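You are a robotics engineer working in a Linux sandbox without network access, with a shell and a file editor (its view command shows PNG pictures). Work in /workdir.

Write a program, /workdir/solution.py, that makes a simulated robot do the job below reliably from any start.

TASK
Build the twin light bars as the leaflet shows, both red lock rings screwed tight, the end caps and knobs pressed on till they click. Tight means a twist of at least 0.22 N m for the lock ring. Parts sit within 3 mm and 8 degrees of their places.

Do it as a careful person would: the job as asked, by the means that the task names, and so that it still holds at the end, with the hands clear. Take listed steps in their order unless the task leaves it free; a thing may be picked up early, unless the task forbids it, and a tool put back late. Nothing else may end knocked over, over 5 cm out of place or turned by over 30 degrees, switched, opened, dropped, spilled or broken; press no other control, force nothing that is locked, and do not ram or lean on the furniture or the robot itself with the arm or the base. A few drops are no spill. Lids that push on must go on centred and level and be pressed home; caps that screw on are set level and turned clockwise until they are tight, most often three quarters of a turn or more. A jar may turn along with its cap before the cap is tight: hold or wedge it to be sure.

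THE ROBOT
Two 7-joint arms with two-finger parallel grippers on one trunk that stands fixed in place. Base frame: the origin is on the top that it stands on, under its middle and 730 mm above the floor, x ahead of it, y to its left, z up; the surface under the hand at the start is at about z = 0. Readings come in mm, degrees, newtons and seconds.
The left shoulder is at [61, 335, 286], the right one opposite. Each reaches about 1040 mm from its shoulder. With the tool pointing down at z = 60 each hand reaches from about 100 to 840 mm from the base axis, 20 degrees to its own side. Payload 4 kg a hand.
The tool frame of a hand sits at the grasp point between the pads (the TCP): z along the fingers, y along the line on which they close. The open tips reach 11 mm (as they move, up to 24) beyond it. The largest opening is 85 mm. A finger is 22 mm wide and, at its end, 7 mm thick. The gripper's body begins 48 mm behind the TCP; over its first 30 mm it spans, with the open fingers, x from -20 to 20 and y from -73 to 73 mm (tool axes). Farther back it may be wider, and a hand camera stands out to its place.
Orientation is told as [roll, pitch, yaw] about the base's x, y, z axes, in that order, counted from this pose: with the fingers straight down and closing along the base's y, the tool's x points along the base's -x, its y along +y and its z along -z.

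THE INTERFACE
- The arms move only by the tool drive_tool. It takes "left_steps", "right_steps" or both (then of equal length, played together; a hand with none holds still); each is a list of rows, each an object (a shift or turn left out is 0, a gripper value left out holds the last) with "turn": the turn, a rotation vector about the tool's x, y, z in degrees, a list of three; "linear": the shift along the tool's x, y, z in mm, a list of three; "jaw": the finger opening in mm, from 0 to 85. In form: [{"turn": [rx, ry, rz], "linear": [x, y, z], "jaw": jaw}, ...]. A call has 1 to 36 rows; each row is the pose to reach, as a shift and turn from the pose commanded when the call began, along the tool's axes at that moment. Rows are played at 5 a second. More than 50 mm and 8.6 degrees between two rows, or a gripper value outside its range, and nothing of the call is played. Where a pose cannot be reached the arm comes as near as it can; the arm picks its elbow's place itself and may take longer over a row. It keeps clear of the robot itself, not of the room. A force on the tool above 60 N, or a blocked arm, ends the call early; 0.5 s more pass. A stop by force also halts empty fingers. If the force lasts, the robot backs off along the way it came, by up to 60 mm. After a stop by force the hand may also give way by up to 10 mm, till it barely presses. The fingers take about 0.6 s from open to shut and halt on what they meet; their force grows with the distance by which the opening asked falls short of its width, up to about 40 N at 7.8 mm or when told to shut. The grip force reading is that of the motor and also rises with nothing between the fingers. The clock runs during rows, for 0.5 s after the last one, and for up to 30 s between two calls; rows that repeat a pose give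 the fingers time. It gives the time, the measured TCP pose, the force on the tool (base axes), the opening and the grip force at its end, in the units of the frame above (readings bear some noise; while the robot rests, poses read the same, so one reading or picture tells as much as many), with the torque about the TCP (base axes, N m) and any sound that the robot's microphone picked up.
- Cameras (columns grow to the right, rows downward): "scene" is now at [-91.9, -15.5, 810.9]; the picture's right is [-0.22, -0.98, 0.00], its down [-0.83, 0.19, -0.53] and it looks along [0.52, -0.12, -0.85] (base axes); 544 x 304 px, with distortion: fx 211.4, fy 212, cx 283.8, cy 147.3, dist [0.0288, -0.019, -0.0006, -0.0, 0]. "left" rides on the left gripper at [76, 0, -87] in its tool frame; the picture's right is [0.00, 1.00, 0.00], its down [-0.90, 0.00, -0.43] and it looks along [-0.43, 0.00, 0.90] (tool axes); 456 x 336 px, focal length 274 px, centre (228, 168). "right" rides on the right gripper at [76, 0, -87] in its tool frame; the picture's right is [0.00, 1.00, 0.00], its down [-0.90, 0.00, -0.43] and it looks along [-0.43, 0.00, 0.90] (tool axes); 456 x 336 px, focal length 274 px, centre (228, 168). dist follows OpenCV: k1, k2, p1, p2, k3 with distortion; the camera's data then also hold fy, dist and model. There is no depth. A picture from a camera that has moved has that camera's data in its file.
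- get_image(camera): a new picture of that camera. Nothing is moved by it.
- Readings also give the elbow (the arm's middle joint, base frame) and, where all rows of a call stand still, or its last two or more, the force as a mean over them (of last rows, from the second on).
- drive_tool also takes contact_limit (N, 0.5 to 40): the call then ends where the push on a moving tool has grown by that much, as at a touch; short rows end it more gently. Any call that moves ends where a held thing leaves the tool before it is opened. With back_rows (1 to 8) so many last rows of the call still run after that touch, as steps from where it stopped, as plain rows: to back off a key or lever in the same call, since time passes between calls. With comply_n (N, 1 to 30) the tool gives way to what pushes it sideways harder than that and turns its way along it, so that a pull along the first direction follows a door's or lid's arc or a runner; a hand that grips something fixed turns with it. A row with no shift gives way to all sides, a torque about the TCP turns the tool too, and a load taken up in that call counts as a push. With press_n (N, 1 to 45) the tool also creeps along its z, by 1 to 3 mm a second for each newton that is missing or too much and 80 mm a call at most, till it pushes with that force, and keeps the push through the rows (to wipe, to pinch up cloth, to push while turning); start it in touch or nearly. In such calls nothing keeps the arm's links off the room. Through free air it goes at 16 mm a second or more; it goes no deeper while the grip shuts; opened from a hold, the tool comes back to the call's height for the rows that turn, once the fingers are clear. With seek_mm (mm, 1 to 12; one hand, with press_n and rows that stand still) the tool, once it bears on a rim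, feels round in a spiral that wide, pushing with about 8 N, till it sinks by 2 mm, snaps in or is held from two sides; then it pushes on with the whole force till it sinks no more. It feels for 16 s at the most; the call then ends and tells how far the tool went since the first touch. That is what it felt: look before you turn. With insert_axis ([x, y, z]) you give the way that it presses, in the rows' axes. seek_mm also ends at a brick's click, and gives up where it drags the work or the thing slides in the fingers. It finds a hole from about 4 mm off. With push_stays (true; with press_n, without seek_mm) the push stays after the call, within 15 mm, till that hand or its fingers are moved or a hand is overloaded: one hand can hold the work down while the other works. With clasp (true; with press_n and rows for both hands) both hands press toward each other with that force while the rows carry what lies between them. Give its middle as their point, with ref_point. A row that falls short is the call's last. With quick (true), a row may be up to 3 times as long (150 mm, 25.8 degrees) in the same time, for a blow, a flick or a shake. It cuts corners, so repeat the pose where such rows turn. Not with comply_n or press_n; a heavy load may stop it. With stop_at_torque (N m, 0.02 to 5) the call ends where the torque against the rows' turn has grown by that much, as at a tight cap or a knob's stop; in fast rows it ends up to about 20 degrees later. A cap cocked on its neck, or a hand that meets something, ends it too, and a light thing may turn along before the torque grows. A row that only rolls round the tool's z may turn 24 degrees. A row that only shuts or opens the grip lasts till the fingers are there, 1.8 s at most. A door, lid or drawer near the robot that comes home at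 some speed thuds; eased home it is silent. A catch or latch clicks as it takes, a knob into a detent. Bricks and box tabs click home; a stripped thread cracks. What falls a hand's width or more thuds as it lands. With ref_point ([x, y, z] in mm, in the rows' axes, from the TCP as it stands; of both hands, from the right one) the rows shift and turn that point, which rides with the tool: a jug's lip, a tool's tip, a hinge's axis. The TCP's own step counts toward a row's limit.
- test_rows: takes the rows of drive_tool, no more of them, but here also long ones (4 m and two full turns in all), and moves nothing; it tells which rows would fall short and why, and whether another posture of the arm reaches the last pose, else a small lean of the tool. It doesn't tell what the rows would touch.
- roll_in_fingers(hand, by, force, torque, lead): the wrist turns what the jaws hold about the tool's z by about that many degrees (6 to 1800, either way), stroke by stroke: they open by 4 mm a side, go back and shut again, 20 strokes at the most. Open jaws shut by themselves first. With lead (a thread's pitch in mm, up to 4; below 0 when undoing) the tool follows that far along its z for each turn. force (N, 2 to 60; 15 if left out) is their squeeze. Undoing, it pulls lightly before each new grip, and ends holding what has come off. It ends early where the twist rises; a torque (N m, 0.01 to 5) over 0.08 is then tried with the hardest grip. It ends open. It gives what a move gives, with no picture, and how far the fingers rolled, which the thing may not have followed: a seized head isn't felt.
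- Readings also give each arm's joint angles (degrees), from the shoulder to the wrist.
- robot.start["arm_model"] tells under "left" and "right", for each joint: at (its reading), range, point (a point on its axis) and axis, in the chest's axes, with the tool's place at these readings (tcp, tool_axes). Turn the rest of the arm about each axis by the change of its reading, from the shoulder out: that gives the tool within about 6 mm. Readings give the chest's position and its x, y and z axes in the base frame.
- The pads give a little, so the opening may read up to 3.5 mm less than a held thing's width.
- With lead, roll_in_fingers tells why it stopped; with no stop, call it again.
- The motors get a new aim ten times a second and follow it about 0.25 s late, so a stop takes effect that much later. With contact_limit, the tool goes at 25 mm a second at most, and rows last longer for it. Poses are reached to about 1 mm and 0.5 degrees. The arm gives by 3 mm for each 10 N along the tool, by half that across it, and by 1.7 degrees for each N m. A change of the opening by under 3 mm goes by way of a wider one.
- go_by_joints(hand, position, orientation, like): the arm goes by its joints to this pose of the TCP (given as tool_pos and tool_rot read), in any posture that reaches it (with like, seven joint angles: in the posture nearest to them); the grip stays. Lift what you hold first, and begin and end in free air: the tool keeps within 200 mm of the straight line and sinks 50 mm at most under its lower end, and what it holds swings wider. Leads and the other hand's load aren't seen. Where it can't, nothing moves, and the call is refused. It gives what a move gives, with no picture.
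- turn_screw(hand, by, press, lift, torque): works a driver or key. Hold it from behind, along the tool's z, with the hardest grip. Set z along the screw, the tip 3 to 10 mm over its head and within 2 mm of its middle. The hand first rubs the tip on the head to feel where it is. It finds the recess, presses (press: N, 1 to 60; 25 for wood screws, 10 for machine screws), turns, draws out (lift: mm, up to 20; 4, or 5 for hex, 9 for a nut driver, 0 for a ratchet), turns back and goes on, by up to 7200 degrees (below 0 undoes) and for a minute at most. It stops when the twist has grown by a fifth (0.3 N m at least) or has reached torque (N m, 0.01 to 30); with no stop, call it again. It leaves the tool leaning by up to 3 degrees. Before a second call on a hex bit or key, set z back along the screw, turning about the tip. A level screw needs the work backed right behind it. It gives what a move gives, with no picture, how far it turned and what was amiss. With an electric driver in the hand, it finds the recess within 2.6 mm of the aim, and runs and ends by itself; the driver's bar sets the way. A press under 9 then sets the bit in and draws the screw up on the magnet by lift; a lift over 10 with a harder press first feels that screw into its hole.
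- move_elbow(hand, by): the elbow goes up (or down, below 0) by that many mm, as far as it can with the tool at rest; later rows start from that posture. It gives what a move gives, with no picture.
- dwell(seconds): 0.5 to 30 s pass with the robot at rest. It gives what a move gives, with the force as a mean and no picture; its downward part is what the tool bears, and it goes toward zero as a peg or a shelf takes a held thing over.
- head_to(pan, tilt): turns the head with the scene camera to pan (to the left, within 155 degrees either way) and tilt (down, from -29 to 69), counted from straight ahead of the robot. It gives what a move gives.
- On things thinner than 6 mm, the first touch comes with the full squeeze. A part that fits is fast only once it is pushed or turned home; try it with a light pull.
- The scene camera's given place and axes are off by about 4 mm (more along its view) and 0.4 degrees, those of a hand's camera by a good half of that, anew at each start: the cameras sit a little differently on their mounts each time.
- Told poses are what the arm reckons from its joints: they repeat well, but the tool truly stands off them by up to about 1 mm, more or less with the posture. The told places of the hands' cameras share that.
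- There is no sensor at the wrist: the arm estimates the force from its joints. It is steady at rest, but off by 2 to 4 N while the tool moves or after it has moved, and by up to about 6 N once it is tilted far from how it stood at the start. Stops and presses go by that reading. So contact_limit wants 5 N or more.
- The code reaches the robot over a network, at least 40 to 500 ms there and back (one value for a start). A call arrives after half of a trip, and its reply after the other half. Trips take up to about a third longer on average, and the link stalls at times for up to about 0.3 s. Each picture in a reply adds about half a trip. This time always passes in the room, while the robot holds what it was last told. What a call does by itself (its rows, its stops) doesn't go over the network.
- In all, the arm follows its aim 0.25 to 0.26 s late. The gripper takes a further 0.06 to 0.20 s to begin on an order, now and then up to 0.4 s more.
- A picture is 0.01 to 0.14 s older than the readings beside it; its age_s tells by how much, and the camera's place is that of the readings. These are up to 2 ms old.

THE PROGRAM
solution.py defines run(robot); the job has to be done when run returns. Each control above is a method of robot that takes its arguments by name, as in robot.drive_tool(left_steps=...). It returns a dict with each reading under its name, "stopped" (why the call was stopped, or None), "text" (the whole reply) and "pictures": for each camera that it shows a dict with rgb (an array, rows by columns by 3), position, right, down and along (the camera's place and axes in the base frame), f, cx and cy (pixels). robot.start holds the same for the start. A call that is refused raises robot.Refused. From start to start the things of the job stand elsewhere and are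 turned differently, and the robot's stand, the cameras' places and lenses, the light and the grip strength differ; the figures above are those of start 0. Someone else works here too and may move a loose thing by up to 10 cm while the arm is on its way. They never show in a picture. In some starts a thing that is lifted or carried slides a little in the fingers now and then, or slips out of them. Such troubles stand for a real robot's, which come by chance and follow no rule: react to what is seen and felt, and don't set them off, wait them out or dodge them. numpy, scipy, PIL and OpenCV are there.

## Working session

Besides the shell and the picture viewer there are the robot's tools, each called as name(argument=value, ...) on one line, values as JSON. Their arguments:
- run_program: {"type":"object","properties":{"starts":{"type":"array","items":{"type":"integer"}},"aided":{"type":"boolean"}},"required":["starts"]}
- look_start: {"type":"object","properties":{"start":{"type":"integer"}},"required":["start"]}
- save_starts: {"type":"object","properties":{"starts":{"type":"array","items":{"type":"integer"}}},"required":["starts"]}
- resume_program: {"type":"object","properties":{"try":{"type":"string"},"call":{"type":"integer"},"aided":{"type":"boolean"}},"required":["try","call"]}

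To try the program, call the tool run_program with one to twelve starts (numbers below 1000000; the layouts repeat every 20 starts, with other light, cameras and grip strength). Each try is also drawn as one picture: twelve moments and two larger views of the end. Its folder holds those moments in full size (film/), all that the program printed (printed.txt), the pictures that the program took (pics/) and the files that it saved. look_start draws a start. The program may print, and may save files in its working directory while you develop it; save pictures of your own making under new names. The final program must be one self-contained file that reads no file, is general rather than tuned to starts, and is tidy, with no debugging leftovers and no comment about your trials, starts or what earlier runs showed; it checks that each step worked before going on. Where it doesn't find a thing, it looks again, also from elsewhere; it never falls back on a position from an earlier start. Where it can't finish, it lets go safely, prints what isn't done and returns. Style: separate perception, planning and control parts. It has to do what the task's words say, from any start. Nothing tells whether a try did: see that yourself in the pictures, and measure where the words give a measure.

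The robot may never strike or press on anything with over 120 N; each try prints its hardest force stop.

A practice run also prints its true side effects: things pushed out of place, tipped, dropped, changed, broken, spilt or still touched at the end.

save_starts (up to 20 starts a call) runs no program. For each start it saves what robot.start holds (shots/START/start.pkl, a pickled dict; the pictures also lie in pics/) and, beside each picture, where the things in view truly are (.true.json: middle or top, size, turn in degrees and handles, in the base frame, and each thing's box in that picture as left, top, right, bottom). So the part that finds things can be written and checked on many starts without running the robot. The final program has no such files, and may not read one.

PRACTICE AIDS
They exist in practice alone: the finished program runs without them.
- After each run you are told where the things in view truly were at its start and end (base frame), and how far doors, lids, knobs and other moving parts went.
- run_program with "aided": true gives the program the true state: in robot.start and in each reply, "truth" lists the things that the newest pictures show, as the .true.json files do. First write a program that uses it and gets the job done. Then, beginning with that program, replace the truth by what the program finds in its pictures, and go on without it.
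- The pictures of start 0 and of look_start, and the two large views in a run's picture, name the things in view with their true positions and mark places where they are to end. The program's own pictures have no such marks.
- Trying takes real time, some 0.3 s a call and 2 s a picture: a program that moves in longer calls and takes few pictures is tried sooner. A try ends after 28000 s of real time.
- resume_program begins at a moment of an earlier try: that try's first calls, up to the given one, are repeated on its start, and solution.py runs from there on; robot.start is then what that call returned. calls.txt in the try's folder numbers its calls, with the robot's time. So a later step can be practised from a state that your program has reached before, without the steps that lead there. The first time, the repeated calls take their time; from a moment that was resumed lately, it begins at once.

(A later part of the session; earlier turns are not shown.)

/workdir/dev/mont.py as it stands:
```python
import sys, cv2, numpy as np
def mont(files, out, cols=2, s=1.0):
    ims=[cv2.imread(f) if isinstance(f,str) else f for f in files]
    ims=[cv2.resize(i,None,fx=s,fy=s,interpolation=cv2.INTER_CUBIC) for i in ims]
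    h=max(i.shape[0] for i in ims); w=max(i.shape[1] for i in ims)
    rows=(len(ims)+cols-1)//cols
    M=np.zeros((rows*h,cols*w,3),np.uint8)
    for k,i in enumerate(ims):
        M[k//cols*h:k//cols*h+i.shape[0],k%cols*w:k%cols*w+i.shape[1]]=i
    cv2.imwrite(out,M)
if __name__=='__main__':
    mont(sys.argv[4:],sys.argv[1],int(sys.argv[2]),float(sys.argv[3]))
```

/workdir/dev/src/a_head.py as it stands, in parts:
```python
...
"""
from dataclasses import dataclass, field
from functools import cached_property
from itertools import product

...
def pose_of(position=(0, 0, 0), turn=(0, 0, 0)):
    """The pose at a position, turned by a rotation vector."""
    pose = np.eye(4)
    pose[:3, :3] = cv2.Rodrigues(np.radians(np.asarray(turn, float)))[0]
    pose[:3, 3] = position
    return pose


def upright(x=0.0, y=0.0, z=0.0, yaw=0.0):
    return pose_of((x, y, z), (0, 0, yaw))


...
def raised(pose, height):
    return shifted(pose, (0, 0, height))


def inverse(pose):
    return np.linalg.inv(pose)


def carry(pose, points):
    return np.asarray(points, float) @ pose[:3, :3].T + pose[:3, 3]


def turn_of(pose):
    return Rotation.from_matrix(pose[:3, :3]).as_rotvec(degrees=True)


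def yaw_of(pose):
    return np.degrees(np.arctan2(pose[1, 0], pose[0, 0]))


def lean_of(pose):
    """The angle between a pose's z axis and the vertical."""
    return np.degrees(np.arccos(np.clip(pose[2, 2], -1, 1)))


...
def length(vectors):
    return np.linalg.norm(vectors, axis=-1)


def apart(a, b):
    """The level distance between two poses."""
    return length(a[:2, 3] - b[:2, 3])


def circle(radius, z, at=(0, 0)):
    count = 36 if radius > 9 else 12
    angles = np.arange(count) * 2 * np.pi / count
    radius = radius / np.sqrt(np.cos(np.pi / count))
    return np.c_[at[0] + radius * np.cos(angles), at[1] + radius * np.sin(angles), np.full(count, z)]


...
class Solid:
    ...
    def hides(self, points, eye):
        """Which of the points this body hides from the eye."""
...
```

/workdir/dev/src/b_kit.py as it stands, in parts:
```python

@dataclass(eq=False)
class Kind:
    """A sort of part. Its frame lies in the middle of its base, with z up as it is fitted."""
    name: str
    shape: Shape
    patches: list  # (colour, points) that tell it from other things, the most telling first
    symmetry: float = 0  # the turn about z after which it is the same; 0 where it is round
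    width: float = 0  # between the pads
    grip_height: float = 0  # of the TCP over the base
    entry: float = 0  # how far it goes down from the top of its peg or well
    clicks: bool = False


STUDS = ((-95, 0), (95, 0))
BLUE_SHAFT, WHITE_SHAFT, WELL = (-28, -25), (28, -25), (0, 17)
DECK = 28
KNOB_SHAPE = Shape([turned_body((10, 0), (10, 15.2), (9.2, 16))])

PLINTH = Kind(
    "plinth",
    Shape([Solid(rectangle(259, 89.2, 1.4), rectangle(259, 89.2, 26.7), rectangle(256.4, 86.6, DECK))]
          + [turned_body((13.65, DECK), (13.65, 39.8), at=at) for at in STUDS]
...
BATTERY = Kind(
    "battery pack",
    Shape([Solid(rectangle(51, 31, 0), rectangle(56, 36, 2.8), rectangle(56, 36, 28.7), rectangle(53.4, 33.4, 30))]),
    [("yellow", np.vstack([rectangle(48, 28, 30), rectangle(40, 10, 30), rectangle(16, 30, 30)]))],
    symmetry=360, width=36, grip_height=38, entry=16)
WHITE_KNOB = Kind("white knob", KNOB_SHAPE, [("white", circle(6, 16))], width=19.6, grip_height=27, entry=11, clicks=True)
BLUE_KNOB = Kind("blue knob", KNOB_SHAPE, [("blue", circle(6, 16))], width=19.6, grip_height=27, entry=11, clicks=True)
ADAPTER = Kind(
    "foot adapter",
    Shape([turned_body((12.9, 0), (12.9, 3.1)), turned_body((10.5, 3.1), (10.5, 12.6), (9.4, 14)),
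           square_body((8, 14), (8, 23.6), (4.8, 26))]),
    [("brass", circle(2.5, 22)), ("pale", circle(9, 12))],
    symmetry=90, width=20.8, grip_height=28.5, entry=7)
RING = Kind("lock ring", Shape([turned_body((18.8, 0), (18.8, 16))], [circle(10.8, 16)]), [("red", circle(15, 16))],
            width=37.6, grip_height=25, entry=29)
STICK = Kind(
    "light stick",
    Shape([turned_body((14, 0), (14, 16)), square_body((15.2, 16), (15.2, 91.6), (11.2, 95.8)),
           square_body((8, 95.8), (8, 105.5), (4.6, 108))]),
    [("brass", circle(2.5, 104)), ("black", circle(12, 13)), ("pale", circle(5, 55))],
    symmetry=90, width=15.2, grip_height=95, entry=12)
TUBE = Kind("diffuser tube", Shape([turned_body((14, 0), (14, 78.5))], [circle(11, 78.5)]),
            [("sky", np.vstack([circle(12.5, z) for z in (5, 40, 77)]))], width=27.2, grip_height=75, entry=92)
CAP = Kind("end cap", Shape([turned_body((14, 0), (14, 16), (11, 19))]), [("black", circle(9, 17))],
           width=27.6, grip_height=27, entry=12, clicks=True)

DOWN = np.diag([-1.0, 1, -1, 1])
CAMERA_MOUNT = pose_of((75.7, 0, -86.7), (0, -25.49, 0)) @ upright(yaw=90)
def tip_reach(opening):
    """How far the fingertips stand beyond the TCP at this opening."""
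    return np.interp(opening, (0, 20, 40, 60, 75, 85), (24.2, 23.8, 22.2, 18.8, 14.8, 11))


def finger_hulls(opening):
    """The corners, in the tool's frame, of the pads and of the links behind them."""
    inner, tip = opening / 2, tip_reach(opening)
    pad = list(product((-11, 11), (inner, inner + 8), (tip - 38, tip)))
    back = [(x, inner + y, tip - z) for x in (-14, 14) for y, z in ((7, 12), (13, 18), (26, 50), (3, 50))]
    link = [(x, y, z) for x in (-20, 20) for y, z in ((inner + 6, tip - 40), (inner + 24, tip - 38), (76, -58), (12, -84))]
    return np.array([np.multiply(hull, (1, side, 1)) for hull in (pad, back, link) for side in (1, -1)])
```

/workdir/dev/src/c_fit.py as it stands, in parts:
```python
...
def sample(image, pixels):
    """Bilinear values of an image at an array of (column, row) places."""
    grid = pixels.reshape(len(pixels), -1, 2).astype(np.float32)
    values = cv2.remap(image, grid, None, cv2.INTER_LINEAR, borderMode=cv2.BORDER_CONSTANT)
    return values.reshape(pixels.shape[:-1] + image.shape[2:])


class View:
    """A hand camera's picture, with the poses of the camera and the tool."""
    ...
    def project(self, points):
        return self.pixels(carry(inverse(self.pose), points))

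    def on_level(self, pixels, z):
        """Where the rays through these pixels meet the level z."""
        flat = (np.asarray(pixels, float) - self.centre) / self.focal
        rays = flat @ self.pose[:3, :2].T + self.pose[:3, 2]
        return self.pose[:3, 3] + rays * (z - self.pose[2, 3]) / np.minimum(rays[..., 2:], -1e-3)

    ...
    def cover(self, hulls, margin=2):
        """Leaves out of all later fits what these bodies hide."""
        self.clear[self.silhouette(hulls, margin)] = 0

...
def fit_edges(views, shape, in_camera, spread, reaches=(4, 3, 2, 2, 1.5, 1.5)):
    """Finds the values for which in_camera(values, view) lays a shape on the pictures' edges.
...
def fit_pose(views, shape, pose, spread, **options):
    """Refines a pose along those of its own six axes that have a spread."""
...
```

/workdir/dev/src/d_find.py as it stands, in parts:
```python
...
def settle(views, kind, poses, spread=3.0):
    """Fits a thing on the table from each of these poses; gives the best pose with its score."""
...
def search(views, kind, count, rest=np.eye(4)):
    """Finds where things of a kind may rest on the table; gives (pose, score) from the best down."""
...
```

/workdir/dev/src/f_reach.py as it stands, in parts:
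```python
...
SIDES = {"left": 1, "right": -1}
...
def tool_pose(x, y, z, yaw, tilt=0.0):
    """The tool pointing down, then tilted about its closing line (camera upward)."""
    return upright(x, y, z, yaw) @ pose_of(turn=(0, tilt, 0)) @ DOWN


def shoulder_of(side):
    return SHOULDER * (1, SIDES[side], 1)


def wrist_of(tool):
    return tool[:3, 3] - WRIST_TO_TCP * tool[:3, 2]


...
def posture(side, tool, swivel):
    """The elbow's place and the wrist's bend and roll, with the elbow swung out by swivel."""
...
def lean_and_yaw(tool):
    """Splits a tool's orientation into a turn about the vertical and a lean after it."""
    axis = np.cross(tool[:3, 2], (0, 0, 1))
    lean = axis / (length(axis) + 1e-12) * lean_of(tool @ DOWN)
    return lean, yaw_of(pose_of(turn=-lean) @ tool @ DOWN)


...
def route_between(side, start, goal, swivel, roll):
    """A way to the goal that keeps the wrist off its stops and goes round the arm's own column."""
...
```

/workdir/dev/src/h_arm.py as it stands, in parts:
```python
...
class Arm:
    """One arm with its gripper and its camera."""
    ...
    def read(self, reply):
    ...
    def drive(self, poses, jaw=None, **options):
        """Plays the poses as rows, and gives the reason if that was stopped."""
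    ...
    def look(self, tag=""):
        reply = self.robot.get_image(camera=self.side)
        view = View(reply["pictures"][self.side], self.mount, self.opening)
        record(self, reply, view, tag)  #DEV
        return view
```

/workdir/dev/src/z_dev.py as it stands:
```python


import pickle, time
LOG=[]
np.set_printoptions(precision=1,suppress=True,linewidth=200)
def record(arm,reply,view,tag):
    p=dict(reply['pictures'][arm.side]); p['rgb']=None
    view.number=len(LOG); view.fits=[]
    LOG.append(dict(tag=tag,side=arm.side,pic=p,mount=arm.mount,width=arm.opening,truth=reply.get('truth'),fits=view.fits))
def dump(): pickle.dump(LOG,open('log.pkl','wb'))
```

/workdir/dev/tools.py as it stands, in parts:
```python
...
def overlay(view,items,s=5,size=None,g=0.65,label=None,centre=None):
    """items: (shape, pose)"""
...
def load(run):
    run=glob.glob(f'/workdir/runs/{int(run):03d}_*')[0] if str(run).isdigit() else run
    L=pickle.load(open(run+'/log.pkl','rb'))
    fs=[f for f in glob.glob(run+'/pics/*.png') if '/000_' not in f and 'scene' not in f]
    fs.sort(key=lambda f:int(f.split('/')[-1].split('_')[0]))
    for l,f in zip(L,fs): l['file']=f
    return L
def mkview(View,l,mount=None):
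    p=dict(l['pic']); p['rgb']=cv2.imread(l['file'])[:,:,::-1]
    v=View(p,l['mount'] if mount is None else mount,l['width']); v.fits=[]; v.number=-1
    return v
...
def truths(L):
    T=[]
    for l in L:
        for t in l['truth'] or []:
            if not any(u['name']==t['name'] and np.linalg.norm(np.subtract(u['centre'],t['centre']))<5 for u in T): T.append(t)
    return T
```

```bash
cd /workdir/dev; cat > surv.py <<'E'
def run(robot):
    arms={s:Arm(robot,s) for s in SIDES}
    def go(a,x,y,z,yaw,tilt=0,m=True):
        k=SIDES[a.side] if m else 1; g=tool_pose(x,k*y,z,k*yaw,tilt)
        r=route_between(a.side,a.aim,g,a.swivel,a.roll); st=a.drive(r+r[-1:])
        if st: print(a.side,x,y,z,yaw,st,a.pose[:3,3])
    go(arms['right'],340,470,330,40)
    for a in arms.values():
        for x,y,z,yaw in [(430,250,310,0),(320,110,310,0),(380,190,310,80),(260,250,310,110),(250,90,310,165)]:
            for dx,dy in ((0,0),(-45,0),(0,45)):
                go(a,x+dx,y+dy,z,yaw); a.look('stereo' if dx or dy else 'survey')
        for yaw in (180,270,90):
            go(a,340,0,160,yaw); a.look('calib')
        go(a,340,0,300,60)
        go(a,340,470,330,40)
    dump()
E
cat src/a_head.py src/b_kit.py src/c_fit.py src/f_reach.py src/h_arm.py src/z_dev.py surv.py > ../solution.py
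python3 - <<'E'
import json,glob
for s in range(20):
    T=[t for f in glob.glob(f'/workdir/shots/{s}/**/*.true.json',recursive=True) for t in (lambda j: j if isinstance(j,list) else j.get('things',j))(json.load(open(f)))]
    p=[t for t in T if 'plinth' in t['name']][0]; print(s,p['centre'][:2],p['yaw'],end='; ')
E
```

```text
0 [318.0, -47.0] -90.0; 1 [307.0, 20.0] -90.0; 2 [327.0, -28.0] -74.0; 3 [348.0, -97.0] -91.0; 4 [414.0, -41.0] -91.0; 5 [338.0, -11.0] -90.0; 6 [263.0, -36.0] -79.0; 7 [345.0, -35.0] -94.0; 8 [345.0, -10.0] -90.0; 9 [295.0, 40.0] -90.0; 10 [348.0, 51.0] -92.0; 11 [345.0, 60.0] -90.0; 12 [342.0, 21.0] -91.0; 13 [424.0, -29.0] -91.0; 14 [349.0, 38.0] 66.0; 15 [340.0, 27.0] -84.0; 16 [345.0, -110.0] -90.0; 17 [333.0, 58.0] 89.0; 18 [295.0, -10.0] -90.0; 19 [361.0, 4.0] -90.0; 
```

run_program(starts=[1,11,5,13], aided=true)

```text
start 1: the program ran to its end; ended at 101 s after 79 calls; force stops 0; side effects: none; picture: runs/011_start1/film.png
truly, at the start (base frame, mm): light bar plinth middle [307.0, 20.0, 24.0], turned -90.0 degrees; foot adapter middle [434.0, -96.0, 13.0], turned -97.0 degrees; light stick middle [584.0, 255.0, 54.0], turned 5.0 degrees; diffuser tube middle [204.0, 135.0, 39.0], turned -161.0 degrees; light stick middle [355.0, 198.0, 54.0], turned 141.0 degrees; diffuser tube middle [183.0, 228.0, 39.0], turned -139.0 degrees; foot adapter middle [102.0, -185.0, 13.0], turned 149.0 degrees; light stick middle [431.0, 26.0, 54.0], turned -43.0 degrees; diffuser tube middle [405.0, 134.0, 39.0], turned -26.0 degrees; light stick middle [350.0, -274.0, 54.0], turned 156.0 degrees; diffuser tube middle [159.0, -29.0, 39.0], turned 39.0 degrees; battery pack middle [122.0, 37.0, 15.0], turned 162.0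 degrees; lock ring middle [465.0, 211.0, 8.0], turned -29.0 degrees; end cap middle [337.0, 291.0, 10.0], turned 15.0 degrees; blue knob middle [455.0, -34.0, 8.0], turned -70.0 degrees; lock ring middle [414.0, -191.0, 8.0], turned -13.0 degrees
truly, at the end (base frame, mm): light bar plinth middle [307.0, 20.0, 24.0], turned -90.0 degrees; foot adapter middle [434.0, -96.0, 13.0], turned -97.0 degrees; light stick middle [584.0, 255.0, 54.0], turned 5.0 degrees; diffuser tube middle [204.0, 135.0, 39.0], turned -161.0 degrees; light stick middle [355.0, 198.0, 54.0], turned 141.0 degrees; diffuser tube middle [183.0, 228.0, 39.0], turned -139.0 degrees; foot adapter middle [102.0, -185.0, 13.0], turned 149.0 degrees; light stick middle [431.0, 26.0, 54.0], turned -43.0 degrees; diffuser tube middle [405.0, 134.0, 39.0], turned -26.0 degrees; light stick middle [350.0, -274.0, 54.0], turned 156.0 degrees; diffuser tube middle [159.0, -29.0, 39.0], turned 39.0 degrees; battery pack middle [122.0, 37.0, 15.0], turned 162.0 degrees; lock ring middle [465.0, 211.0, 8.0], turned -29.0 degrees; end cap middle [337.0, 291.0, 10.0], turned 15.0 degrees; blue knob middle [455.0, -34.0, 8.0], turned -70.0 degrees; lock ring middle [414.0, -191.0, 8.0], turned -13.0 degrees

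start 11: the program ran to its end; ended at 100 s after 78 calls; force stops 0; side effects: none; picture: runs/011_start11/film.png
truly, at the start (base frame, mm): light bar plinth middle [345.0, 60.0, 24.0], turned -90.0 degrees; foot adapter middle [197.0, 102.0, 13.0], turned -71.0 degrees; light stick middle [432.0, 104.0, 54.0], turned 57.0 degrees; diffuser tube middle [210.0, 362.0, 39.0], turned 85.0 degrees; light stick middle [125.0, 191.0, 54.0], turned 107.0 degrees; diffuser tube middle [329.0, 283.0, 39.0], turned -30.0 degrees; foot adapter middle [400.0, -161.0, 13.0], turned 168.0 degrees; light stick middle [265.0, -260.0, 54.0], turned 72.0 degrees; diffuser tube middle [463.0, -121.0, 39.0], turned 111.0 degrees; light stick middle [386.0, -258.0, 54.0], turned 37.0 degrees; diffuser tube middle [155.0, -174.0, 39.0], turned -94.0 degrees; battery pack middle [441.0, 294.0, 15.0], turned -21.0 degrees; lock ring middle [468.0, 186.0, 8.0], turned 83.0 degrees; end cap middle [466.0, -41.0, 10.0], turned 134.0 degrees; blue knob middle [483.0, 85.0, 8.0], turned -49.0 degrees; lock ring middle [232.0, -94.0, 8.0], turned 75.0 degrees
truly, at the end (base frame, mm): light bar plinth middle [345.0, 60.0, 24.0], turned -90.0 degrees; foot adapter middle [197.0, 102.0, 13.0], turned -71.0 degrees; light stick middle [432.0, 104.0, 54.0], turned 57.0 degrees; diffuser tube middle [210.0, 362.0, 39.0], turned 85.0 degrees; light stick middle [125.0, 191.0, 54.0], turned 107.0 degrees; diffuser tube middle [329.0, 283.0, 39.0], turned -30.0 degrees; foot adapter middle [400.0, -161.0, 13.0], turned 168.0 degrees; light stick middle [265.0, -260.0, 54.0], turned 72.0 degrees; diffuser tube middle [463.0, -121.0, 39.0], turned 111.0 degrees; light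 stick middle [386.0, -258.0, 54.0], turned 37.0 degrees; diffuser tube middle [155.0, -174.0, 39.0], turned -94.0 degrees; battery pack middle [441.0, 294.0, 15.0], turned -21.0 degrees; lock ring middle [468.0, 186.0, 8.0], turned 83.0 degrees; end cap middle [466.0, -41.0, 10.0], turned 134.0 degrees; blue knob middle [483.0, 85.0, 8.0], turned -49.0 degrees; lock ring middle [232.0, -94.0, 8.0], turned 75.0 degrees

start 5: the program ran to its end; ended at 127 s after 79 calls; force stops 0; side effects: none; picture: runs/011_start5/film.png
truly, at the start (base frame, mm): light bar plinth middle [338.0, -11.0, 24.0], turned -90.0 degrees; foot adapter middle [470.0, 50.0, 13.0], turned 55.0 degrees; light stick middle [232.0, 87.0, 54.0], turned 71.0 degrees; diffuser tube middle [312.0, 235.0, 39.0], turned -166.0 degrees; light stick middle [439.0, 113.0, 54.0], turned -87.0 degrees; diffuser tube middle [476.0, 243.0, 39.0], turned -53.0 degrees; foot adapter middle [310.0, -211.0, 13.0], turned -18.0 degrees; light stick middle [435.0, -365.0, 54.0], turned -31.0 degrees; diffuser tube middle [378.0, -195.0, 39.0], turned -179.0 degrees; light stick middle [481.0, -85.0, 54.0], turned 4.0 degrees; diffuser tube middle [250.0, -252.0, 39.0], turned 177.0 degrees; battery pack middle [128.0, 205.0, 15.0], turned 91.0 degrees; lock ring middle [437.0, 174.0, 8.0], turned 99.0 degrees; end cap middle [434.0, -1.0, 10.0], turned -94.0 degrees; blue knob middle [222.0, -150.0, 8.0], turned -168.0 degrees; lock ring middle [378.0, -260.0, 8.0], turned -52.0 degrees
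truly, at the end (base frame, mm): light bar plinth middle [338.0, -11.0, 24.0], turned -90.0 degrees; foot adapter middle [470.0, 50.0, 13.0], turned 55.0 degrees; light stick middle [232.0, 87.0, 54.0], turned 71.0 degrees; diffuser tube middle [312.0, 235.0, 39.0], turned -166.0 degrees; light stick middle [439.0, 113.0, 54.0], turned -87.0 degrees; diffuser tube middle [476.0, 243.0, 39.0], turned -53.0 degrees; foot adapter middle [310.0, -211.0, 13.0], turned -18.0 degrees; light stick middle [435.0, -365.0, 54.0], turned -31.0 degrees; diffuser tube middle [378.0, -195.0, 39.0], turned -179.0 degrees; light stick middle [481.0, -85.0, 54.0], turned 4.0 degrees; diffuser tube middle [250.0, -252.0, 39.0], turned 177.0 degrees; battery pack middle [128.0, 205.0, 15.0], turned 91.0 degrees; lock ring middle [437.0, 174.0, 8.0], turned 99.0 degrees; end cap middle [434.0, -1.0, 10.0], turned -94.0 degrees; blue knob middle [222.0, -150.0, 8.0], turned -168.0 degrees; lock ring middle [378.0, -260.0, 8.0], turned -52.0 degrees

start 13: the program ran to its end; ended at 99 s after 78 calls; force stops 0; side effects: none; picture: runs/011_start13/film.png
truly, at the start (base frame, mm): light bar plinth middle [424.0, -29.0, 24.0], turned -91.0 degrees; foot adapter middle [276.0, -93.0, 13.0], turned -22.0 degrees; light stick middle [209.0, 193.0, 54.0], turned -32.0 degrees; diffuser tube middle [440.0, 193.0, 39.0], turned -139.0 degrees; light stick middle [352.0, 254.0, 54.0], turned -74.0 degrees; diffuser tube middle [483.0, 254.0, 39.0], turned -171.0 degrees; foot adapter middle [260.0, -296.0, 13.0], turned 30.0 degrees; light stick middle [510.0, -282.0, 54.0], turned -118.0 degrees; diffuser tube middle [368.0, -245.0, 39.0], turned -31.0 degrees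; light stick middle [285.0, -171.0, 54.0], turned 171.0 degrees; diffuser tube middle [344.0, -84.0, 39.0], turned -100.0 degrees; battery pack middle [282.0, 108.0, 15.0], turned 151.0 degrees; lock ring middle [172.0, 320.0, 8.0], turned -113.0 degrees; end cap middle [248.0, 267.0, 10.0], turned -38.0 degrees; blue knob middle [215.0, 107.0, 8.0], turned 67.0 degrees; lock ring middle [424.0, -358.0, 8.0], turned -69.0 degrees
truly, at the end (base frame, mm): light bar plinth middle [424.0, -29.0, 24.0], turned -91.0 degrees; foot adapter middle [276.0, -93.0, 13.0], turned -22.0 degrees; light stick middle [209.0, 193.0, 54.0], turned -32.0 degrees; diffuser tube middle [440.0, 193.0, 39.0], turned -139.0 degrees; light stick middle [352.0, 254.0, 54.0], turned -74.0 degrees; diffuser tube middle [483.0, 254.0, 39.0], turned -171.0 degrees; foot adapter middle [260.0, -296.0, 13.0], turned 30.0 degrees; light stick middle [510.0, -282.0, 54.0], turned -118.0 degrees; diffuser tube middle [368.0, -245.0, 39.0], turned -31.0 degrees; light stick middle [285.0, -171.0, 54.0], turned 171.0 degrees; diffuser tube middle [344.0, -84.0, 39.0], turned -100.0 degrees; battery pack middle [282.0, 108.0, 15.0], turned 151.0 degrees; lock ring middle [172.0, 320.0, 8.0], turned -113.0 degrees; end cap middle [248.0, 267.0, 10.0], turned -38.0 degrees; blue knob middle [215.0, 107.0, 8.0], turned 67.0 degrees; lock ring middle [424.0, -358.0, 8.0], turned -69.0 degrees
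```

```bash
cd /workdir/dev; cat > src/e_depth.py <<'E'


def raised_points(views):
    """Points on whatever stands up from the table, by stereo between pictures from nearby places."""
    def detail(view):
        tone = np.sqrt(view.rgb / np.percentile(view.rgb, 70))
        return cv2.GaussianBlur(tone, (0, 0), 0.9) - cv2.GaussianBlur(tone, (0, 0), 3)

    first, details = views[0], [detail(view) for view in views]
    rows, columns = first.clear.shape
    frame = np.float32(list(product((0, columns), (0, rows))))
    levels = first.pose[2, 3] * (1 - 1 / np.arange(0.96, 3.6, 0.02))
    costs = np.zeros((len(levels), rows, columns), np.float32)
    for cost, level in zip(costs, levels):
        for view, other in zip(views[1:], details[1:]):
            warp = cv2.getPerspectiveTransform(np.float32(view.project(first.on_level(frame, level))), frame)
            unlike = cv2.absdiff(cv2.warpPerspective(other, warp, (columns, rows)), details[0])
            hidden = 1 - first.clear * cv2.warpPerspective(view.clear, warp, (columns, rows))
            cost += cv2.blur(cv2.transform(unlike, np.ones((1, 3))) + 10 * hidden, (5, 5))
    best, least = costs.argmin(0), costs.min(0)
    rival = np.min([np.where(abs(best - i) > 4, cost, np.inf) for i, cost in enumerate(costs)], axis=0)
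    sure = (least + 0.01 < 0.6 * rival) & (costs[0] < 3) & (levels[best] > 8)
    index = np.where(sure, best, -1).astype(np.int16)
    cv2.filterSpeckles(index, -1, 25, 1)
    pixels = np.argwhere(index >= 0)[:, ::-1]
    return first.on_level(pixels, levels[index[index >= 0]][:, None])
E
cat > t6.py <<'E'
from tools import *
import time
for f in ['a_head','b_kit','c_fit','d_find','e_depth']: exec(open(f'/workdir/dev/src/{f}.py').read())
ims=[]
for s in sys.argv[1:]:
    L=load(f'/workdir/runs/011_start{s}'); T=truths(L); t0=time.time()
    V=[mkview(View,l) for l in L if l['tag'] in('survey','stereo')]
    PP=[raised_points(V[i:i+3]) for i in range(0,len(V),3)]; P=np.vstack(PP); print(len(P),time.time()-t0)
    pickle.dump(PP,open(f'/tmp/pp{s}.pkl','wb'))
    H=np.zeros(GRID.shape[:2],np.float32); c=np.round((P[:,:2]-CORNER)/CELL).astype(int); ok=((c>=0)&(c<H.shape)).all(1)
    np.maximum.at(H,tuple(c[ok].T),P[ok,2])
    im=cv2.applyColorMap((255*(H/300).clip(0,1)**.7).astype('u1'),cv2.COLORMAP_TURBO); im[H==0]=255
    ims.append(cv2.resize(im[::-1,::-1],None,fx=2,fy=2,interpolation=0))
mont(ims,'/tmp/a.png',2)
E
python3 t6.py 1 11 5 13
```

```text
120611 6.078169107437134
102927 6.483734607696533
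116935 5.6178576946258545
116757 5.721177577972412
```

View /tmp/a.png

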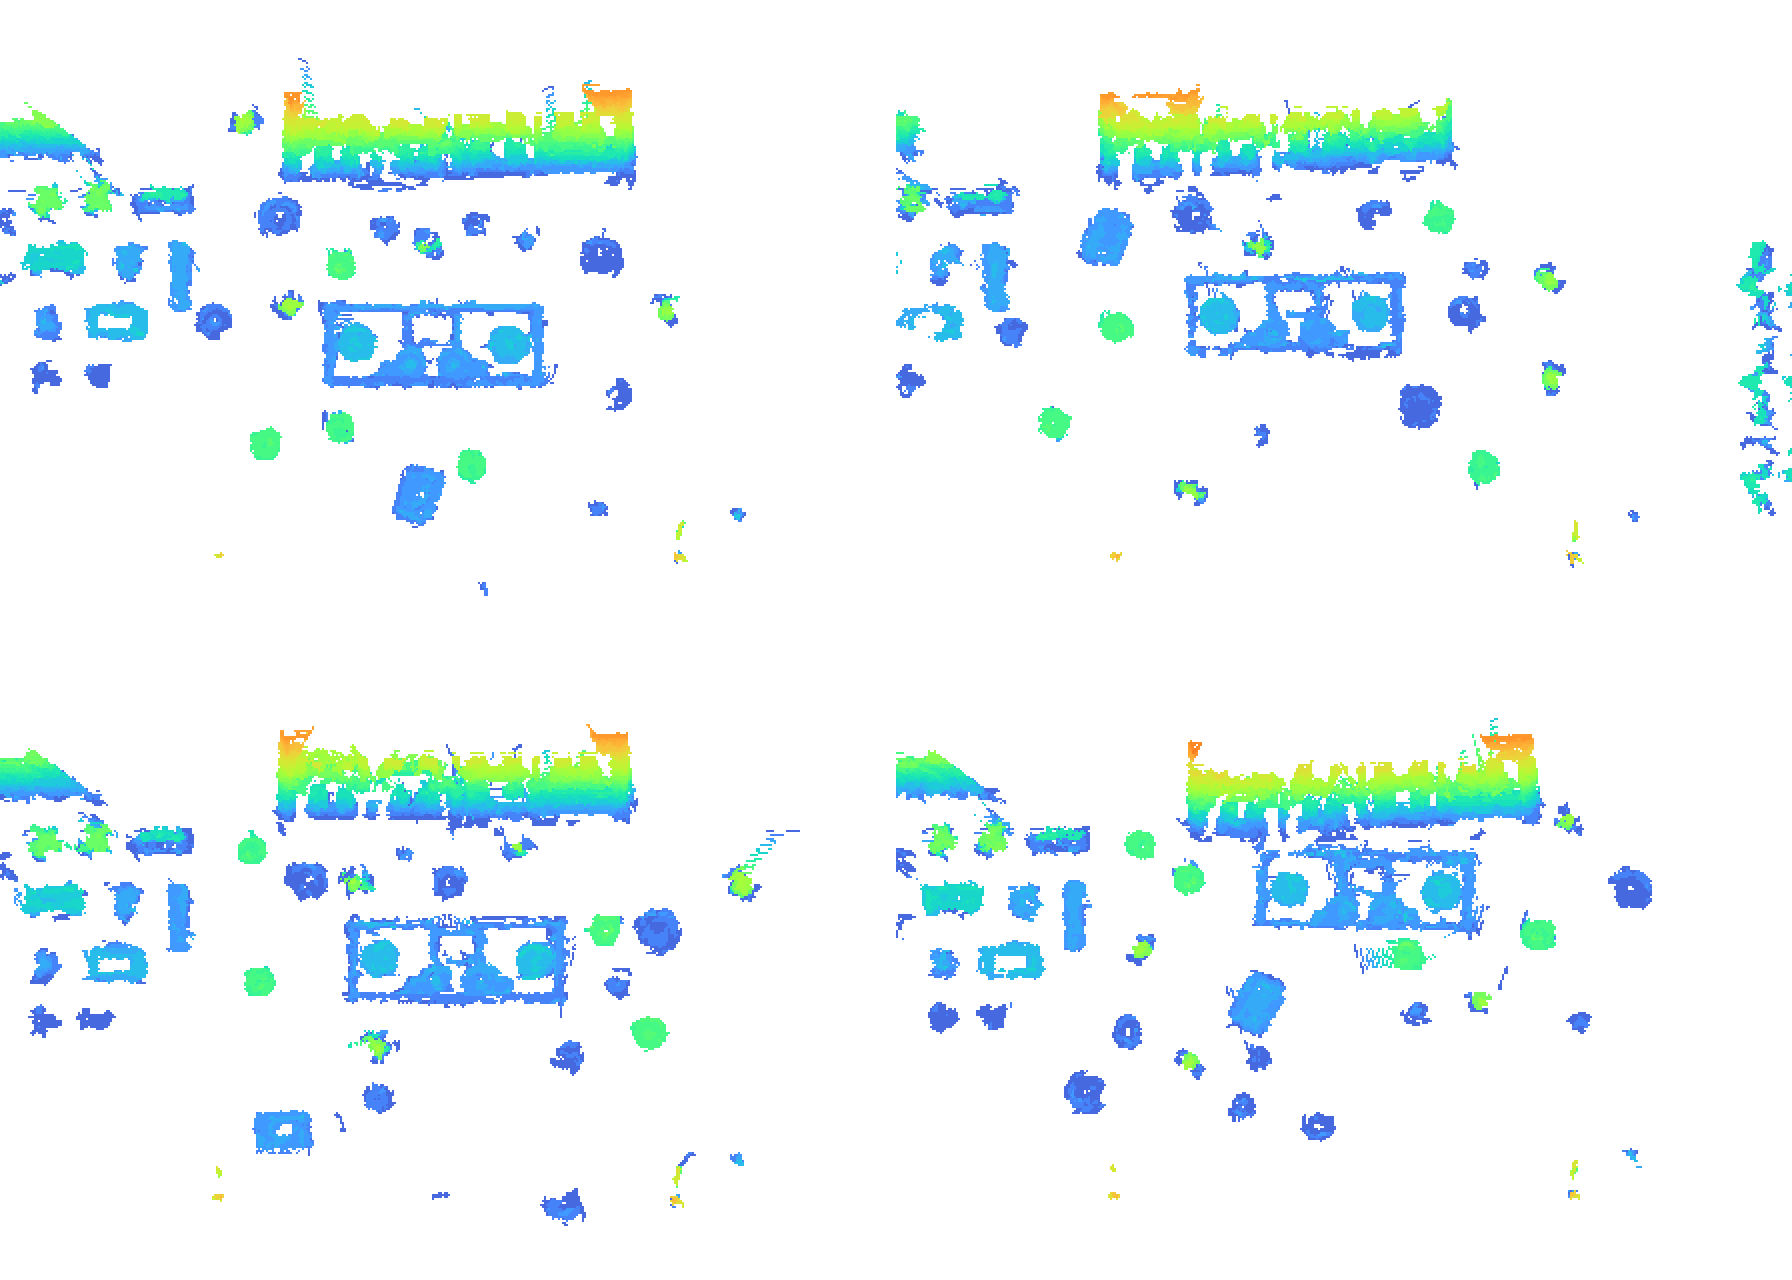

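```bash
cd /workdir/dev; python3 - <<'E'
s=open('src/a_head.py').read()
s=s.replace("from itertools import product","from itertools import combinations, product").replace("from functools import cached_property","from functools import cached_property, lru_cache").replace("dataclass, field","dataclass")
s+='''

def box(xs, ys, zs):
    return np.array(list(product(xs, ys, zs)), float)


def wire_points(hulls):
    """Points along the lines between the corners of each hull."""
    return np.vstack([np.linspace(a, b, int(length(a - b) / 5) + 2) for hull in hulls for a, b in combinations(hull, 2)])
'''
open('src/a_head.py','w').write(s)
s=open('src/b_kit.py').read()
s=s.replace('''DOWN = np.diag''','''

@dataclass(eq=False)
class Part:
    kind: Kind
    pose: np.ndarray

    def placed(self, pose):
        return Part(self.kind, pose @ self.pose)

    def hulls(self):
        return [carry(self.pose, solid.corners) for solid in self.kind.shape.solids]


# Every part in its place on the plinth, in the leaflet's order.
TOWER = ((ADAPTER, 40), (RING, 31.2), (STICK, 54), (TUBE, 70), (STICK, 150), (TUBE, 166), (CAP, 246))
SEATS = [Part(BATTERY, upright(*WELL, 12.3)), Part(WHITE_KNOB, upright(*WHITE_SHAFT, DECK)),
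         Part(BLUE_KNOB, upright(*BLUE_SHAFT, DECK))] + [Part(kind, upright(*at, z)) for kind, z in TOWER for at in STUDS]
THREAD_LENGTH, THREAD_LEAD, TIGHT_TWIST = 5.6, 2.0, 0.22

DOWN = np.diag''').replace("clicks=True)\n\n\n\n@data","clicks=True)\n\n\n@data")
s=s[:s.index("def finger_hulls")]+'''def finger_hulls(opening):
    """The corners, in the tool's frame, of the fingertips and of the links behind them."""
    inner, tip = opening / 2, tip_reach(opening)
    profiles = ((11, ((inner, tip), (inner + 8.5, tip), (inner + 13, tip - 42), (inner, tip - 42))),
                (15, ((inner + 3, tip - 37), (inner + 32, tip - 44), (68, tip - 100), (40, tip - 104))),
                (20, ((inner, tip - 47), (inner + 12, tip - 50), (32, -75), (0, -75))))
    return np.array([[(x, side * y, z) for x in (-half, half) for y, z in profile]
                     for half, profile in profiles for side in (1, -1)])


@lru_cache
def hand_points(opening):
    """Points over the fingers, the cameras and the wrist, in the tool's frame."""
    housings = [box((63, 97), (-14, 14), (-114, -84)), box((36, 70), (-5, 5), (-125, -103)),
                box((-55, -30), (-19, 19), (-120, -84)), box((36, 70), (-46, 46), (-175, -146))]
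    wrist = [circle(38 if z > -215 else 48, z) for z in range(-100, -340, -10)] + [circle(28, -100)]
    return np.unique(np.round(np.vstack([wire_points([*finger_hulls(opening), *housings]), *wrist])), axis=0)
'''
open('src/b_kit.py','w').write(s)
E
cat > /tmp/v5.py <<'E'
import sys; sys.path.insert(0,'/workdir/dev')
from tools import *
for f in ['a_head','b_kit','c_fit']: exec(open(f'/workdir/dev/src/{f}.py').read())
print(len(hand_points(40)))
P=pickle.load(open('/workdir/runs/006_start8/log.pkl','rb'))
ims=[]
vs=[View(l['pic'],CAMERA_MOUNT@pose_of((.52,.96,2.41),(-.08,.15,-.25)),l['width']) for l in P if l['tag'] in('battery above','knob above','stick hover','ring hover')][:5]
vs.append(mkview(View,load('/workdir/runs/010_start4')[9],CAMERA_MOUNT@pose_of((1.11,.83,-6.59),(-.03,.05,-.04))))
for v in vs:
    im=overlay(v,[],1,g=.45); c,_=cv2.findContours((v.clear<.5).astype('u1'),cv2.RETR_LIST,1); cv2.drawContours(im,c,-1,(0,0,255)); ims.append(im)
mont(ims,'/tmp/a.png',3)
E
python3 /tmp/v5.py
```

```text
3367
```

View /tmp/a.png

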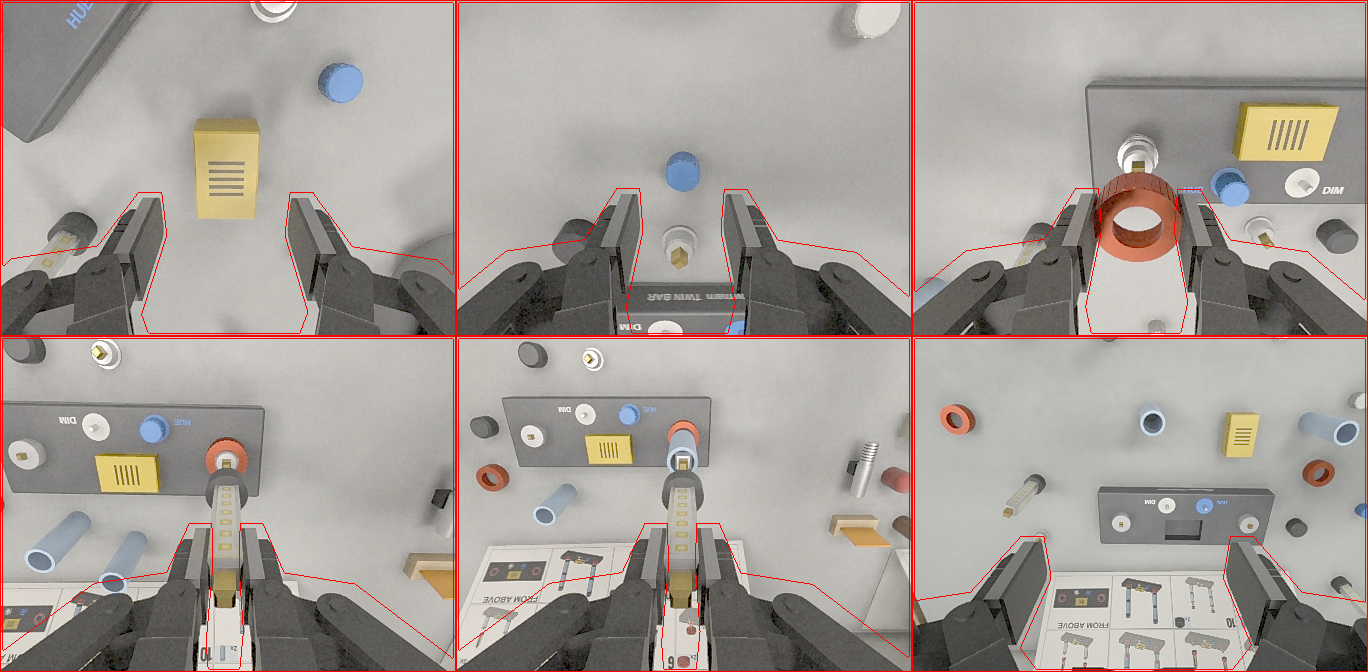

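```bash
cd /workdir/dev; cat >> src/e_depth.py <<'E'


def cells_of(points):
    cells = np.round((points[..., :2] - CORNER) / CELL).astype(np.int32)
    return np.clip(cells, 0, np.array(GRID.shape[:2]) - 1)


def disc(radius):
    reach = int(radius / CELL)
    return np.uint8(length(np.indices((2 * reach + 1,) * 2).T - reach) <= reach + 0.3)


def hulls_of(parts):
    return [hull for part in parts for hull in part.hulls()]


def shape_of(parts):
    shapes = [part.kind.shape.placed(part.pose) for part in parts]
    return sum(shapes[1:], shapes[0])


def label_darkness(view, battery):
    """How much darker the line of print is than the rest of the battery's side that faces -y."""
    side = carry(battery, np.stack(np.meshgrid(np.arange(-20, 21), [-18], np.arange(10, 27, 0.5)), -1)[0])
    profile = np.log(sample(view.rgb, view.project(side))[..., 1].mean(0))
    above, below = np.maximum.accumulate(profile[::-1])[::-1], np.maximum.accumulate(profile)
    note("label", np.round(100 * (profile - profile[0])).astype(int))  #DEV
    return (np.minimum(above, below) - profile).max()


def held_pose(view, kind, expected):
    """Where a part sits in the fingers, in the tool's frame, and how well the picture bears that out."""
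    def fit(start, spread):
        def moved(values):
            slide = pose_of((values[0], 0, values[1] + 15), (0, values[2], 0)) @ pose_of((0, 0, -15))
            return slide @ start @ upright(yaw=values[3])

        values, support = fit_edges([view], kind.shape, lambda values, _: inverse(view.pose) @ view.tool @ moved(values), spread)
        return moved(values), support

    twist = 4 if kind is ADAPTER else 0.01
    steady = fit(expected, (1, 0.3, 0.2, twist))
    slid = fit(expected, (3, 3, 5, twist))
    note("held", *[(p[:3, 3] - expected[:3, 3], turn_of(p @ inverse(expected)), round(s, 2)) for p, s in (steady, slid)])  #DEV
    return slid if slid[1] > steady[1] + 0.08 else steady


class Bench:
    """What is known of the table: the plinth, the parts on and around it, and the heights of all else."""
    BARE = -50.0

    def __init__(self):
        self.plinth = None
        self.fitted, self.loose = [], []
        self.clutter = np.full(GRID.shape[:2], self.BARE, np.float32)

    def built(self):
        return [self.plinth] + [seat.placed(self.plinth.pose) for seat in self.fitted]

    def below(self, seat):
        """The fitted parts that this seat stands on."""
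        return [other for other in self.fitted if apart(other.pose, seat.pose) < 1]

    def wanted(self, kind):
        return sum(seat.kind is kind and seat not in self.fitted for seat in SEATS)

    def find_plinth(self, views):
        finds = search(views, PLINTH, 1)
        if finds and finds[0][1] > 0.18:
            self.plinth = Part(PLINTH, finds[0][0])

    def calibrate(self, views):
        """Gives the camera's true place on the hand, from views of the bare plinth from several sides."""
        def mount(values):
            return CAMERA_MOUNT @ pose_of(values[:3], values[3:6])

        def plinth(values):
            return self.plinth.pose @ upright(values[6], values[7], 0, values[8])

        values, support = fit_edges(views, PLINTH.shape, lambda values, view: inverse(view.tool @ mount(values)) @ plinth(values),
                                    (3, 3, 4, 0.5, 0.5, 0.5, 5, 5, 3), reaches=(8, 8, 6, 4, 3, 2, 2, 1.5, 1.5))
        note("mount", values, support)  #DEV
        if support < 0.45:
            return None
        self.plinth.pose = plinth(values)
        return mount(values)

    def take_stock(self, views):
        """Finds all loose parts anew, the tall ones first as they may hide the others."""
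        def explain(parts):
            for view in views:
                view.cover(hulls_of(parts), 1)

        self.loose = []
        explain(self.built())
        for kind in (STICK, TUBE, BATTERY, RING, ADAPTER, CAP, BLUE_KNOB, WHITE_KNOB):
            found = []
            for pose, score in search(views, kind, self.wanted(kind)) if self.wanted(kind) else ():
                if len(found) < self.wanted(kind) and score > 0.35 and all(apart(pose, part.pose) > 18 for part in found):
                    found.append(Part(kind, pose))
                    note("found", kind.name, pose[:3, 3], round(score, 2))  #DEV
            explain(found)
            self.loose += found

    def map_clutter(self, stereo_sets):
        """Takes the heights of everything that is no part of the kit."""
        for views in stereo_sets:
            views[0].cover(hulls_of(self.built() + self.loose), 6)
            points = raised_points(views)
            np.maximum.at(self.clutter, tuple(cells_of(points).T), points[:, 2])
        self.clutter = cv2.morphologyEx(self.clutter, cv2.MORPH_CLOSE, disc(20))

    def unblock(self, view, target, others):
        """Leaves out of a view whatever of the others stands between the camera and the target."""
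        points = carry(target.pose, target.kind.shape.points)
        for other in others:
            local = inverse(other.pose)
            for solid in other.kind.shape.solids:
                if other is not target and solid.hides(carry(local, points), carry(local, view.pose[:3, 3])).any():
                    view.cover([carry(other.pose, solid.corners)])

    def locate(self, view, part):
        """Brings a loose part's pose up to date from a close view, and tells whether it was there."""
        self.unblock(view, part, self.built() + self.loose)
        turns = (0, -30, 30) if part.kind.symmetry == 90 else (0,)
        pose, score = settle([view], part.kind, [part.pose @ upright(yaw=yaw) for yaw in turns])
        note("locate", part.kind.name, pose[:3, 3], pose[:3, 3] - part.pose[:3, 3], round(yaw_of(pose), 1), round(score, 2))  #DEV
        view.fits.append((part.kind.name, pose))  #DEV
        if score > 0.4:
            part.pose = pose
        return score > 0.4

    def sight(self, view, seat):
        """Where a seat is, by the plinth and by the parts right under it; None if they aren't seen."""
        self.unblock(view, self.plinth, self.loose)
        whole = shape_of([Part(PLINTH, np.eye(4))] + self.fitted)
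        frame, support = fit_pose([view], whole, self.plinth.pose, (3, 3, 0, 0, 0, 1))
        note("plinth", frame[:2, 3] - self.plinth.pose[:2, 3], round(yaw_of(frame), 2), round(support, 2))  #DEV
        view.fits.append(("plinth", frame))  #DEV
        if support < 0.35:
            return None
        self.plinth.pose = frame
        if self.below(seat):
            frame, support = fit_pose([view], shape_of(self.below(seat)[-2:]), frame, (1, 1, 0, 0, 0, 0), reaches=(3, 2, 1.5, 1.5))
            note("tower", frame[:2, 3] - self.plinth.pose[:2, 3], round(support, 2))  #DEV
            view.fits += [(p.kind.name, frame @ p.pose) for p in self.below(seat)[-2:]]  #DEV
        return frame @ seat.pose if support > 0.3 else None

    def offset_on(self, view, seat):
        """How far the part on a seat stands off its place; infinite if it isn't seen there."""
        part = seat.placed(self.plinth.pose)
        pose, support = fit_pose([view], seat.kind.shape, part.pose, (0.3, 0.3, 3, 0, 0, 0))
        note("seated", pose[:3, 3] - part.pose[:3, 3], round(support, 2))  #DEV
        view.fits.append((seat.kind.name, pose))  #DEV
        return length(pose[:3, 3] - part.pose[:3, 3]) if support > 0.3 else np.inf
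E
cat > src/g_plan.py <<'E'


def strain(side, tool, swivel):
    """A cost for how near a tool pose takes the arm to its limits; infinite beyond them."""
    span = length(wrist_of(tool) - shoulder_of(side))
    _, bend, roll = posture(side, tool, swivel)
    used = np.array([(span - 660) / 60, (300 - span) / 45, (bend - 98) / 16, (abs(roll) - 110) / 50])
    return 2 * (used.clip(0) ** 2).sum() + span / 1000 + abs(roll) / 500 if used.max() < 1 else np.inf


class Terrain:
    """The heights of all obstacles, grown by a series of margins."""
    MARGINS = (-5, -2.5, 0, 2.5, 5, 7.5, 10, 15)
    COSTS = (200, 60, 25, 10, 4, 2, 1, 0.5)
    COLUMNS = [circle(62, 500, at) for at in ((60, 330), (60, -330), (0, 0))]

    def __init__(self, clutter, parts):
        heights = np.full_like(clutter, Bench.BARE)
        for hull in sorted(hulls_of(parts) + self.COLUMNS, key=lambda hull: hull[:, 2].max()):
            cv2.fillConvexPoly(heights, cv2.convexHull(np.int32(cells_of(hull)[:, ::-1])), hull[:, 2].max())
        heights = np.maximum(heights, clutter)
        self.layers = np.dstack([(cv2.dilate if margin > 0 else cv2.erode)(heights, disc(abs(margin))) + margin
                                 for margin in self.MARGINS])

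    def overlaps(self, points):
        return self.layers[tuple(cells_of(points).T)] - points[:, 2:]

    def crowding(self, points):
        """A cost for how near these points come to an obstacle."""
        return (self.overlaps(points) > 0).any(0) @ self.COSTS

    def safe_height(self, poses, points):
        """The lowest height at which points that ride with the tool pass over everything."""
        heights = [pose[2, 3] + max(self.overlaps(body)[:, -1].max(), 15 - body[:, 2].min())
                   for pose in poses for body in [carry(pose, points)]]
        return max(heights)


LOOK_HEIGHT, HOVER_GAP, HOVER_BACK = 50, 20, 25
PICK_SLACK, DROP_SLACK = 16, 8


def grip_on(kind, yaw, tilt):
    """The tool's pose in the frame of a part that it holds, with the pads as deep as in the upright grip."""
    pinch = tip_reach(kind.width) - 4
    lowest = 4 * np.cos(np.radians(tilt)) + 11 * abs(np.sin(np.radians(tilt)))
    return tool_pose(0, 0, kind.grip_height - pinch - 4 + lowest, yaw, tilt) @ pose_of((0, 0, -pinch))


def alike(kind, pose):
    """The poses that are the same to a part as this one."""
    return [pose @ upright(yaw=yaw) for yaw in np.arange(0, 360, kind.symmetry or 10)]


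@dataclass
class Move:
    """A way to take a part to a goal: the arm, and the tool's pose at both ends."""
    cost: float
    side: str = None
    part: Part = None
    grasp: np.ndarray = None
    release: np.ndarray = None
    held: np.ndarray = None  # the part's pose in the tool's frame
    to_seat: bool = True


class Planner:
    """Chooses parts, arms and grips that are in reach and keep the hand clear."""

    def __init__(self, bench, swivels):
        self.bench, self.swivels = bench, swivels

    def terrain(self, without=None):
        return Terrain(self.bench.clutter, self.bench.built() + [part for part in self.bench.loose if part is not without])

    def terrain_at(self, seat):
        """The obstacles around a seat, without what it stands on."""
        bench = self.bench
        beside = [other.placed(bench.plinth.pose) for other in bench.fitted if other not in bench.below(seat)]
        return Terrain(bench.clutter, beside + bench.loose)

    def easiest(self, tools, terrain, opening, rise):
        """For each arm, the cost and the index of the easiest of these poses to come down to."""
        hand = hand_points(opening)
        crowding = [terrain.crowding(carry(tool, hand)) + lean_of(tool @ DOWN) / 8 for tool in tools]
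        return {side: min((crowd + max(strain(side, tool, swivel), strain(side, raised(tool, rise), swivel)), index)
                          for index, (tool, crowd) in enumerate(zip(tools, crowding)))
                for side, swivel in self.swivels.items()}

    def cheapest(self, parts, goal, goal_terrain):
        """The cheapest move of any of these parts to the goal."""
        kind, best = parts[0].kind, Move(np.inf)
        terrains = [self.terrain(without=part) for part in parts]
        yaws = {ADAPTER: range(0, 90, 15), BATTERY: (0, 180)}.get(kind, (0,))
        rise = kind.entry + HOVER_GAP
        for tilt, yaw in product((0, 10, -10, 20, -20, 30, -30, 40, -40), yaws):
            if abs(tilt) / 4 + 1 > best.cost:
                break
            grip = grip_on(kind, yaw, tilt)
            releases = [pose @ grip for pose in alike(kind, goal)]
            placing = self.easiest(releases, goal_terrain, kind.width + DROP_SLACK, rise)
            for part, terrain in zip(parts, terrains):
                grasps = [pose @ grip for pose in alike(kind, part.pose)]
                picking = self.easiest(grasps, terrain, kind.width + PICK_SLACK, max(goal[2, 3] + rise, 130))
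                for side in SIDES:
                    cost = picking[side][0] + placing[side][0] + apart(part.pose, goal) / 200
                    if cost < best.cost:
                        best = Move(cost, side, part, grasps[picking[side][1]], releases[placing[side][1]], inverse(grip))
        return best

    def move_to(self, seat):
        """The next move that brings a part to this seat."""
        parts = [part for part in self.bench.loose if part.kind is seat.kind]
        return self.cheapest(parts, self.bench.plinth.pose @ seat.pose, self.terrain_at(seat))
E
cat > t7.py <<'E'
from tools import *
import time
for f in ['a_head','b_kit','c_fit','d_find','e_depth','f_reach','g_plan']: exec(open(f'/workdir/dev/src/{f}.py').read())
def note(*a): pass
for s in sys.argv[1:]:
    L=load(s); b=Bench()
    V=[mkview(View,l) for l in L if l['tag'] in('survey','stereo')]; b.find_plinth(V[::3])
    m={side:b.calibrate([mkview(View,l) for l in L if l['tag']=='calib' and l['side']==side]) for side in SIDES}
    V=[mkview(View,l,m[l['side']]) for l in L if l['tag'] in('survey','stereo')]
    b.take_stock(V[::3]); b.map_clutter([V[i:i+3] for i in range(0,len(V),3)]); t0=time.time()
    for seat in SEATS:
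        mv=Planner(b,dict(left=30,right=30)).move_to(seat)
        print(seat.kind.name,'%.1f'%mv.cost,mv.side,mv.part.pose[:2,3].round(),'yaw %.0f->%.0f tilt %.0f'%(lean_and_yaw(mv.grasp)[1],lean_and_yaw(mv.release)[1],lean_of(mv.grasp@DOWN))) if mv.cost>3.5 else 0
        b.loose.remove(mv.part); b.fitted.append(seat)
    print(s,time.time()-t0)
E
python3 t7.py ../runs/011_start*
```

```text
battery pack 3.8 right [123.  36.] yaw 162->-90 tilt 0
light stick 6.1 left [586. 254.] yaw -90->90 tilt 10
../runs/011_start1 0.9108011722564697
battery pack 6.9 left [443. 295.] yaw -21->90 tilt 10
white knob 4.2 left [325. 415.] yaw -156->20 tilt 0
diffuser tube 8.6 left [210. 363.] yaw -170->30 tilt 20
../runs/011_start11 1.1479218006134033
lock ring 6.8 right [175. 320.] yaw 170->-72 tilt 10
end cap 4.7 right [250. 267.] yaw -98->-132 tilt 0
../runs/011_start13 1.1405320167541504
battery pack 9.2 right [126. 204.] yaw 91->-90 tilt 20
diffuser tube 4.7 left [ 249. -252.] yaw 103->110 tilt 10
../runs/011_start5 0.9140565395355225
```

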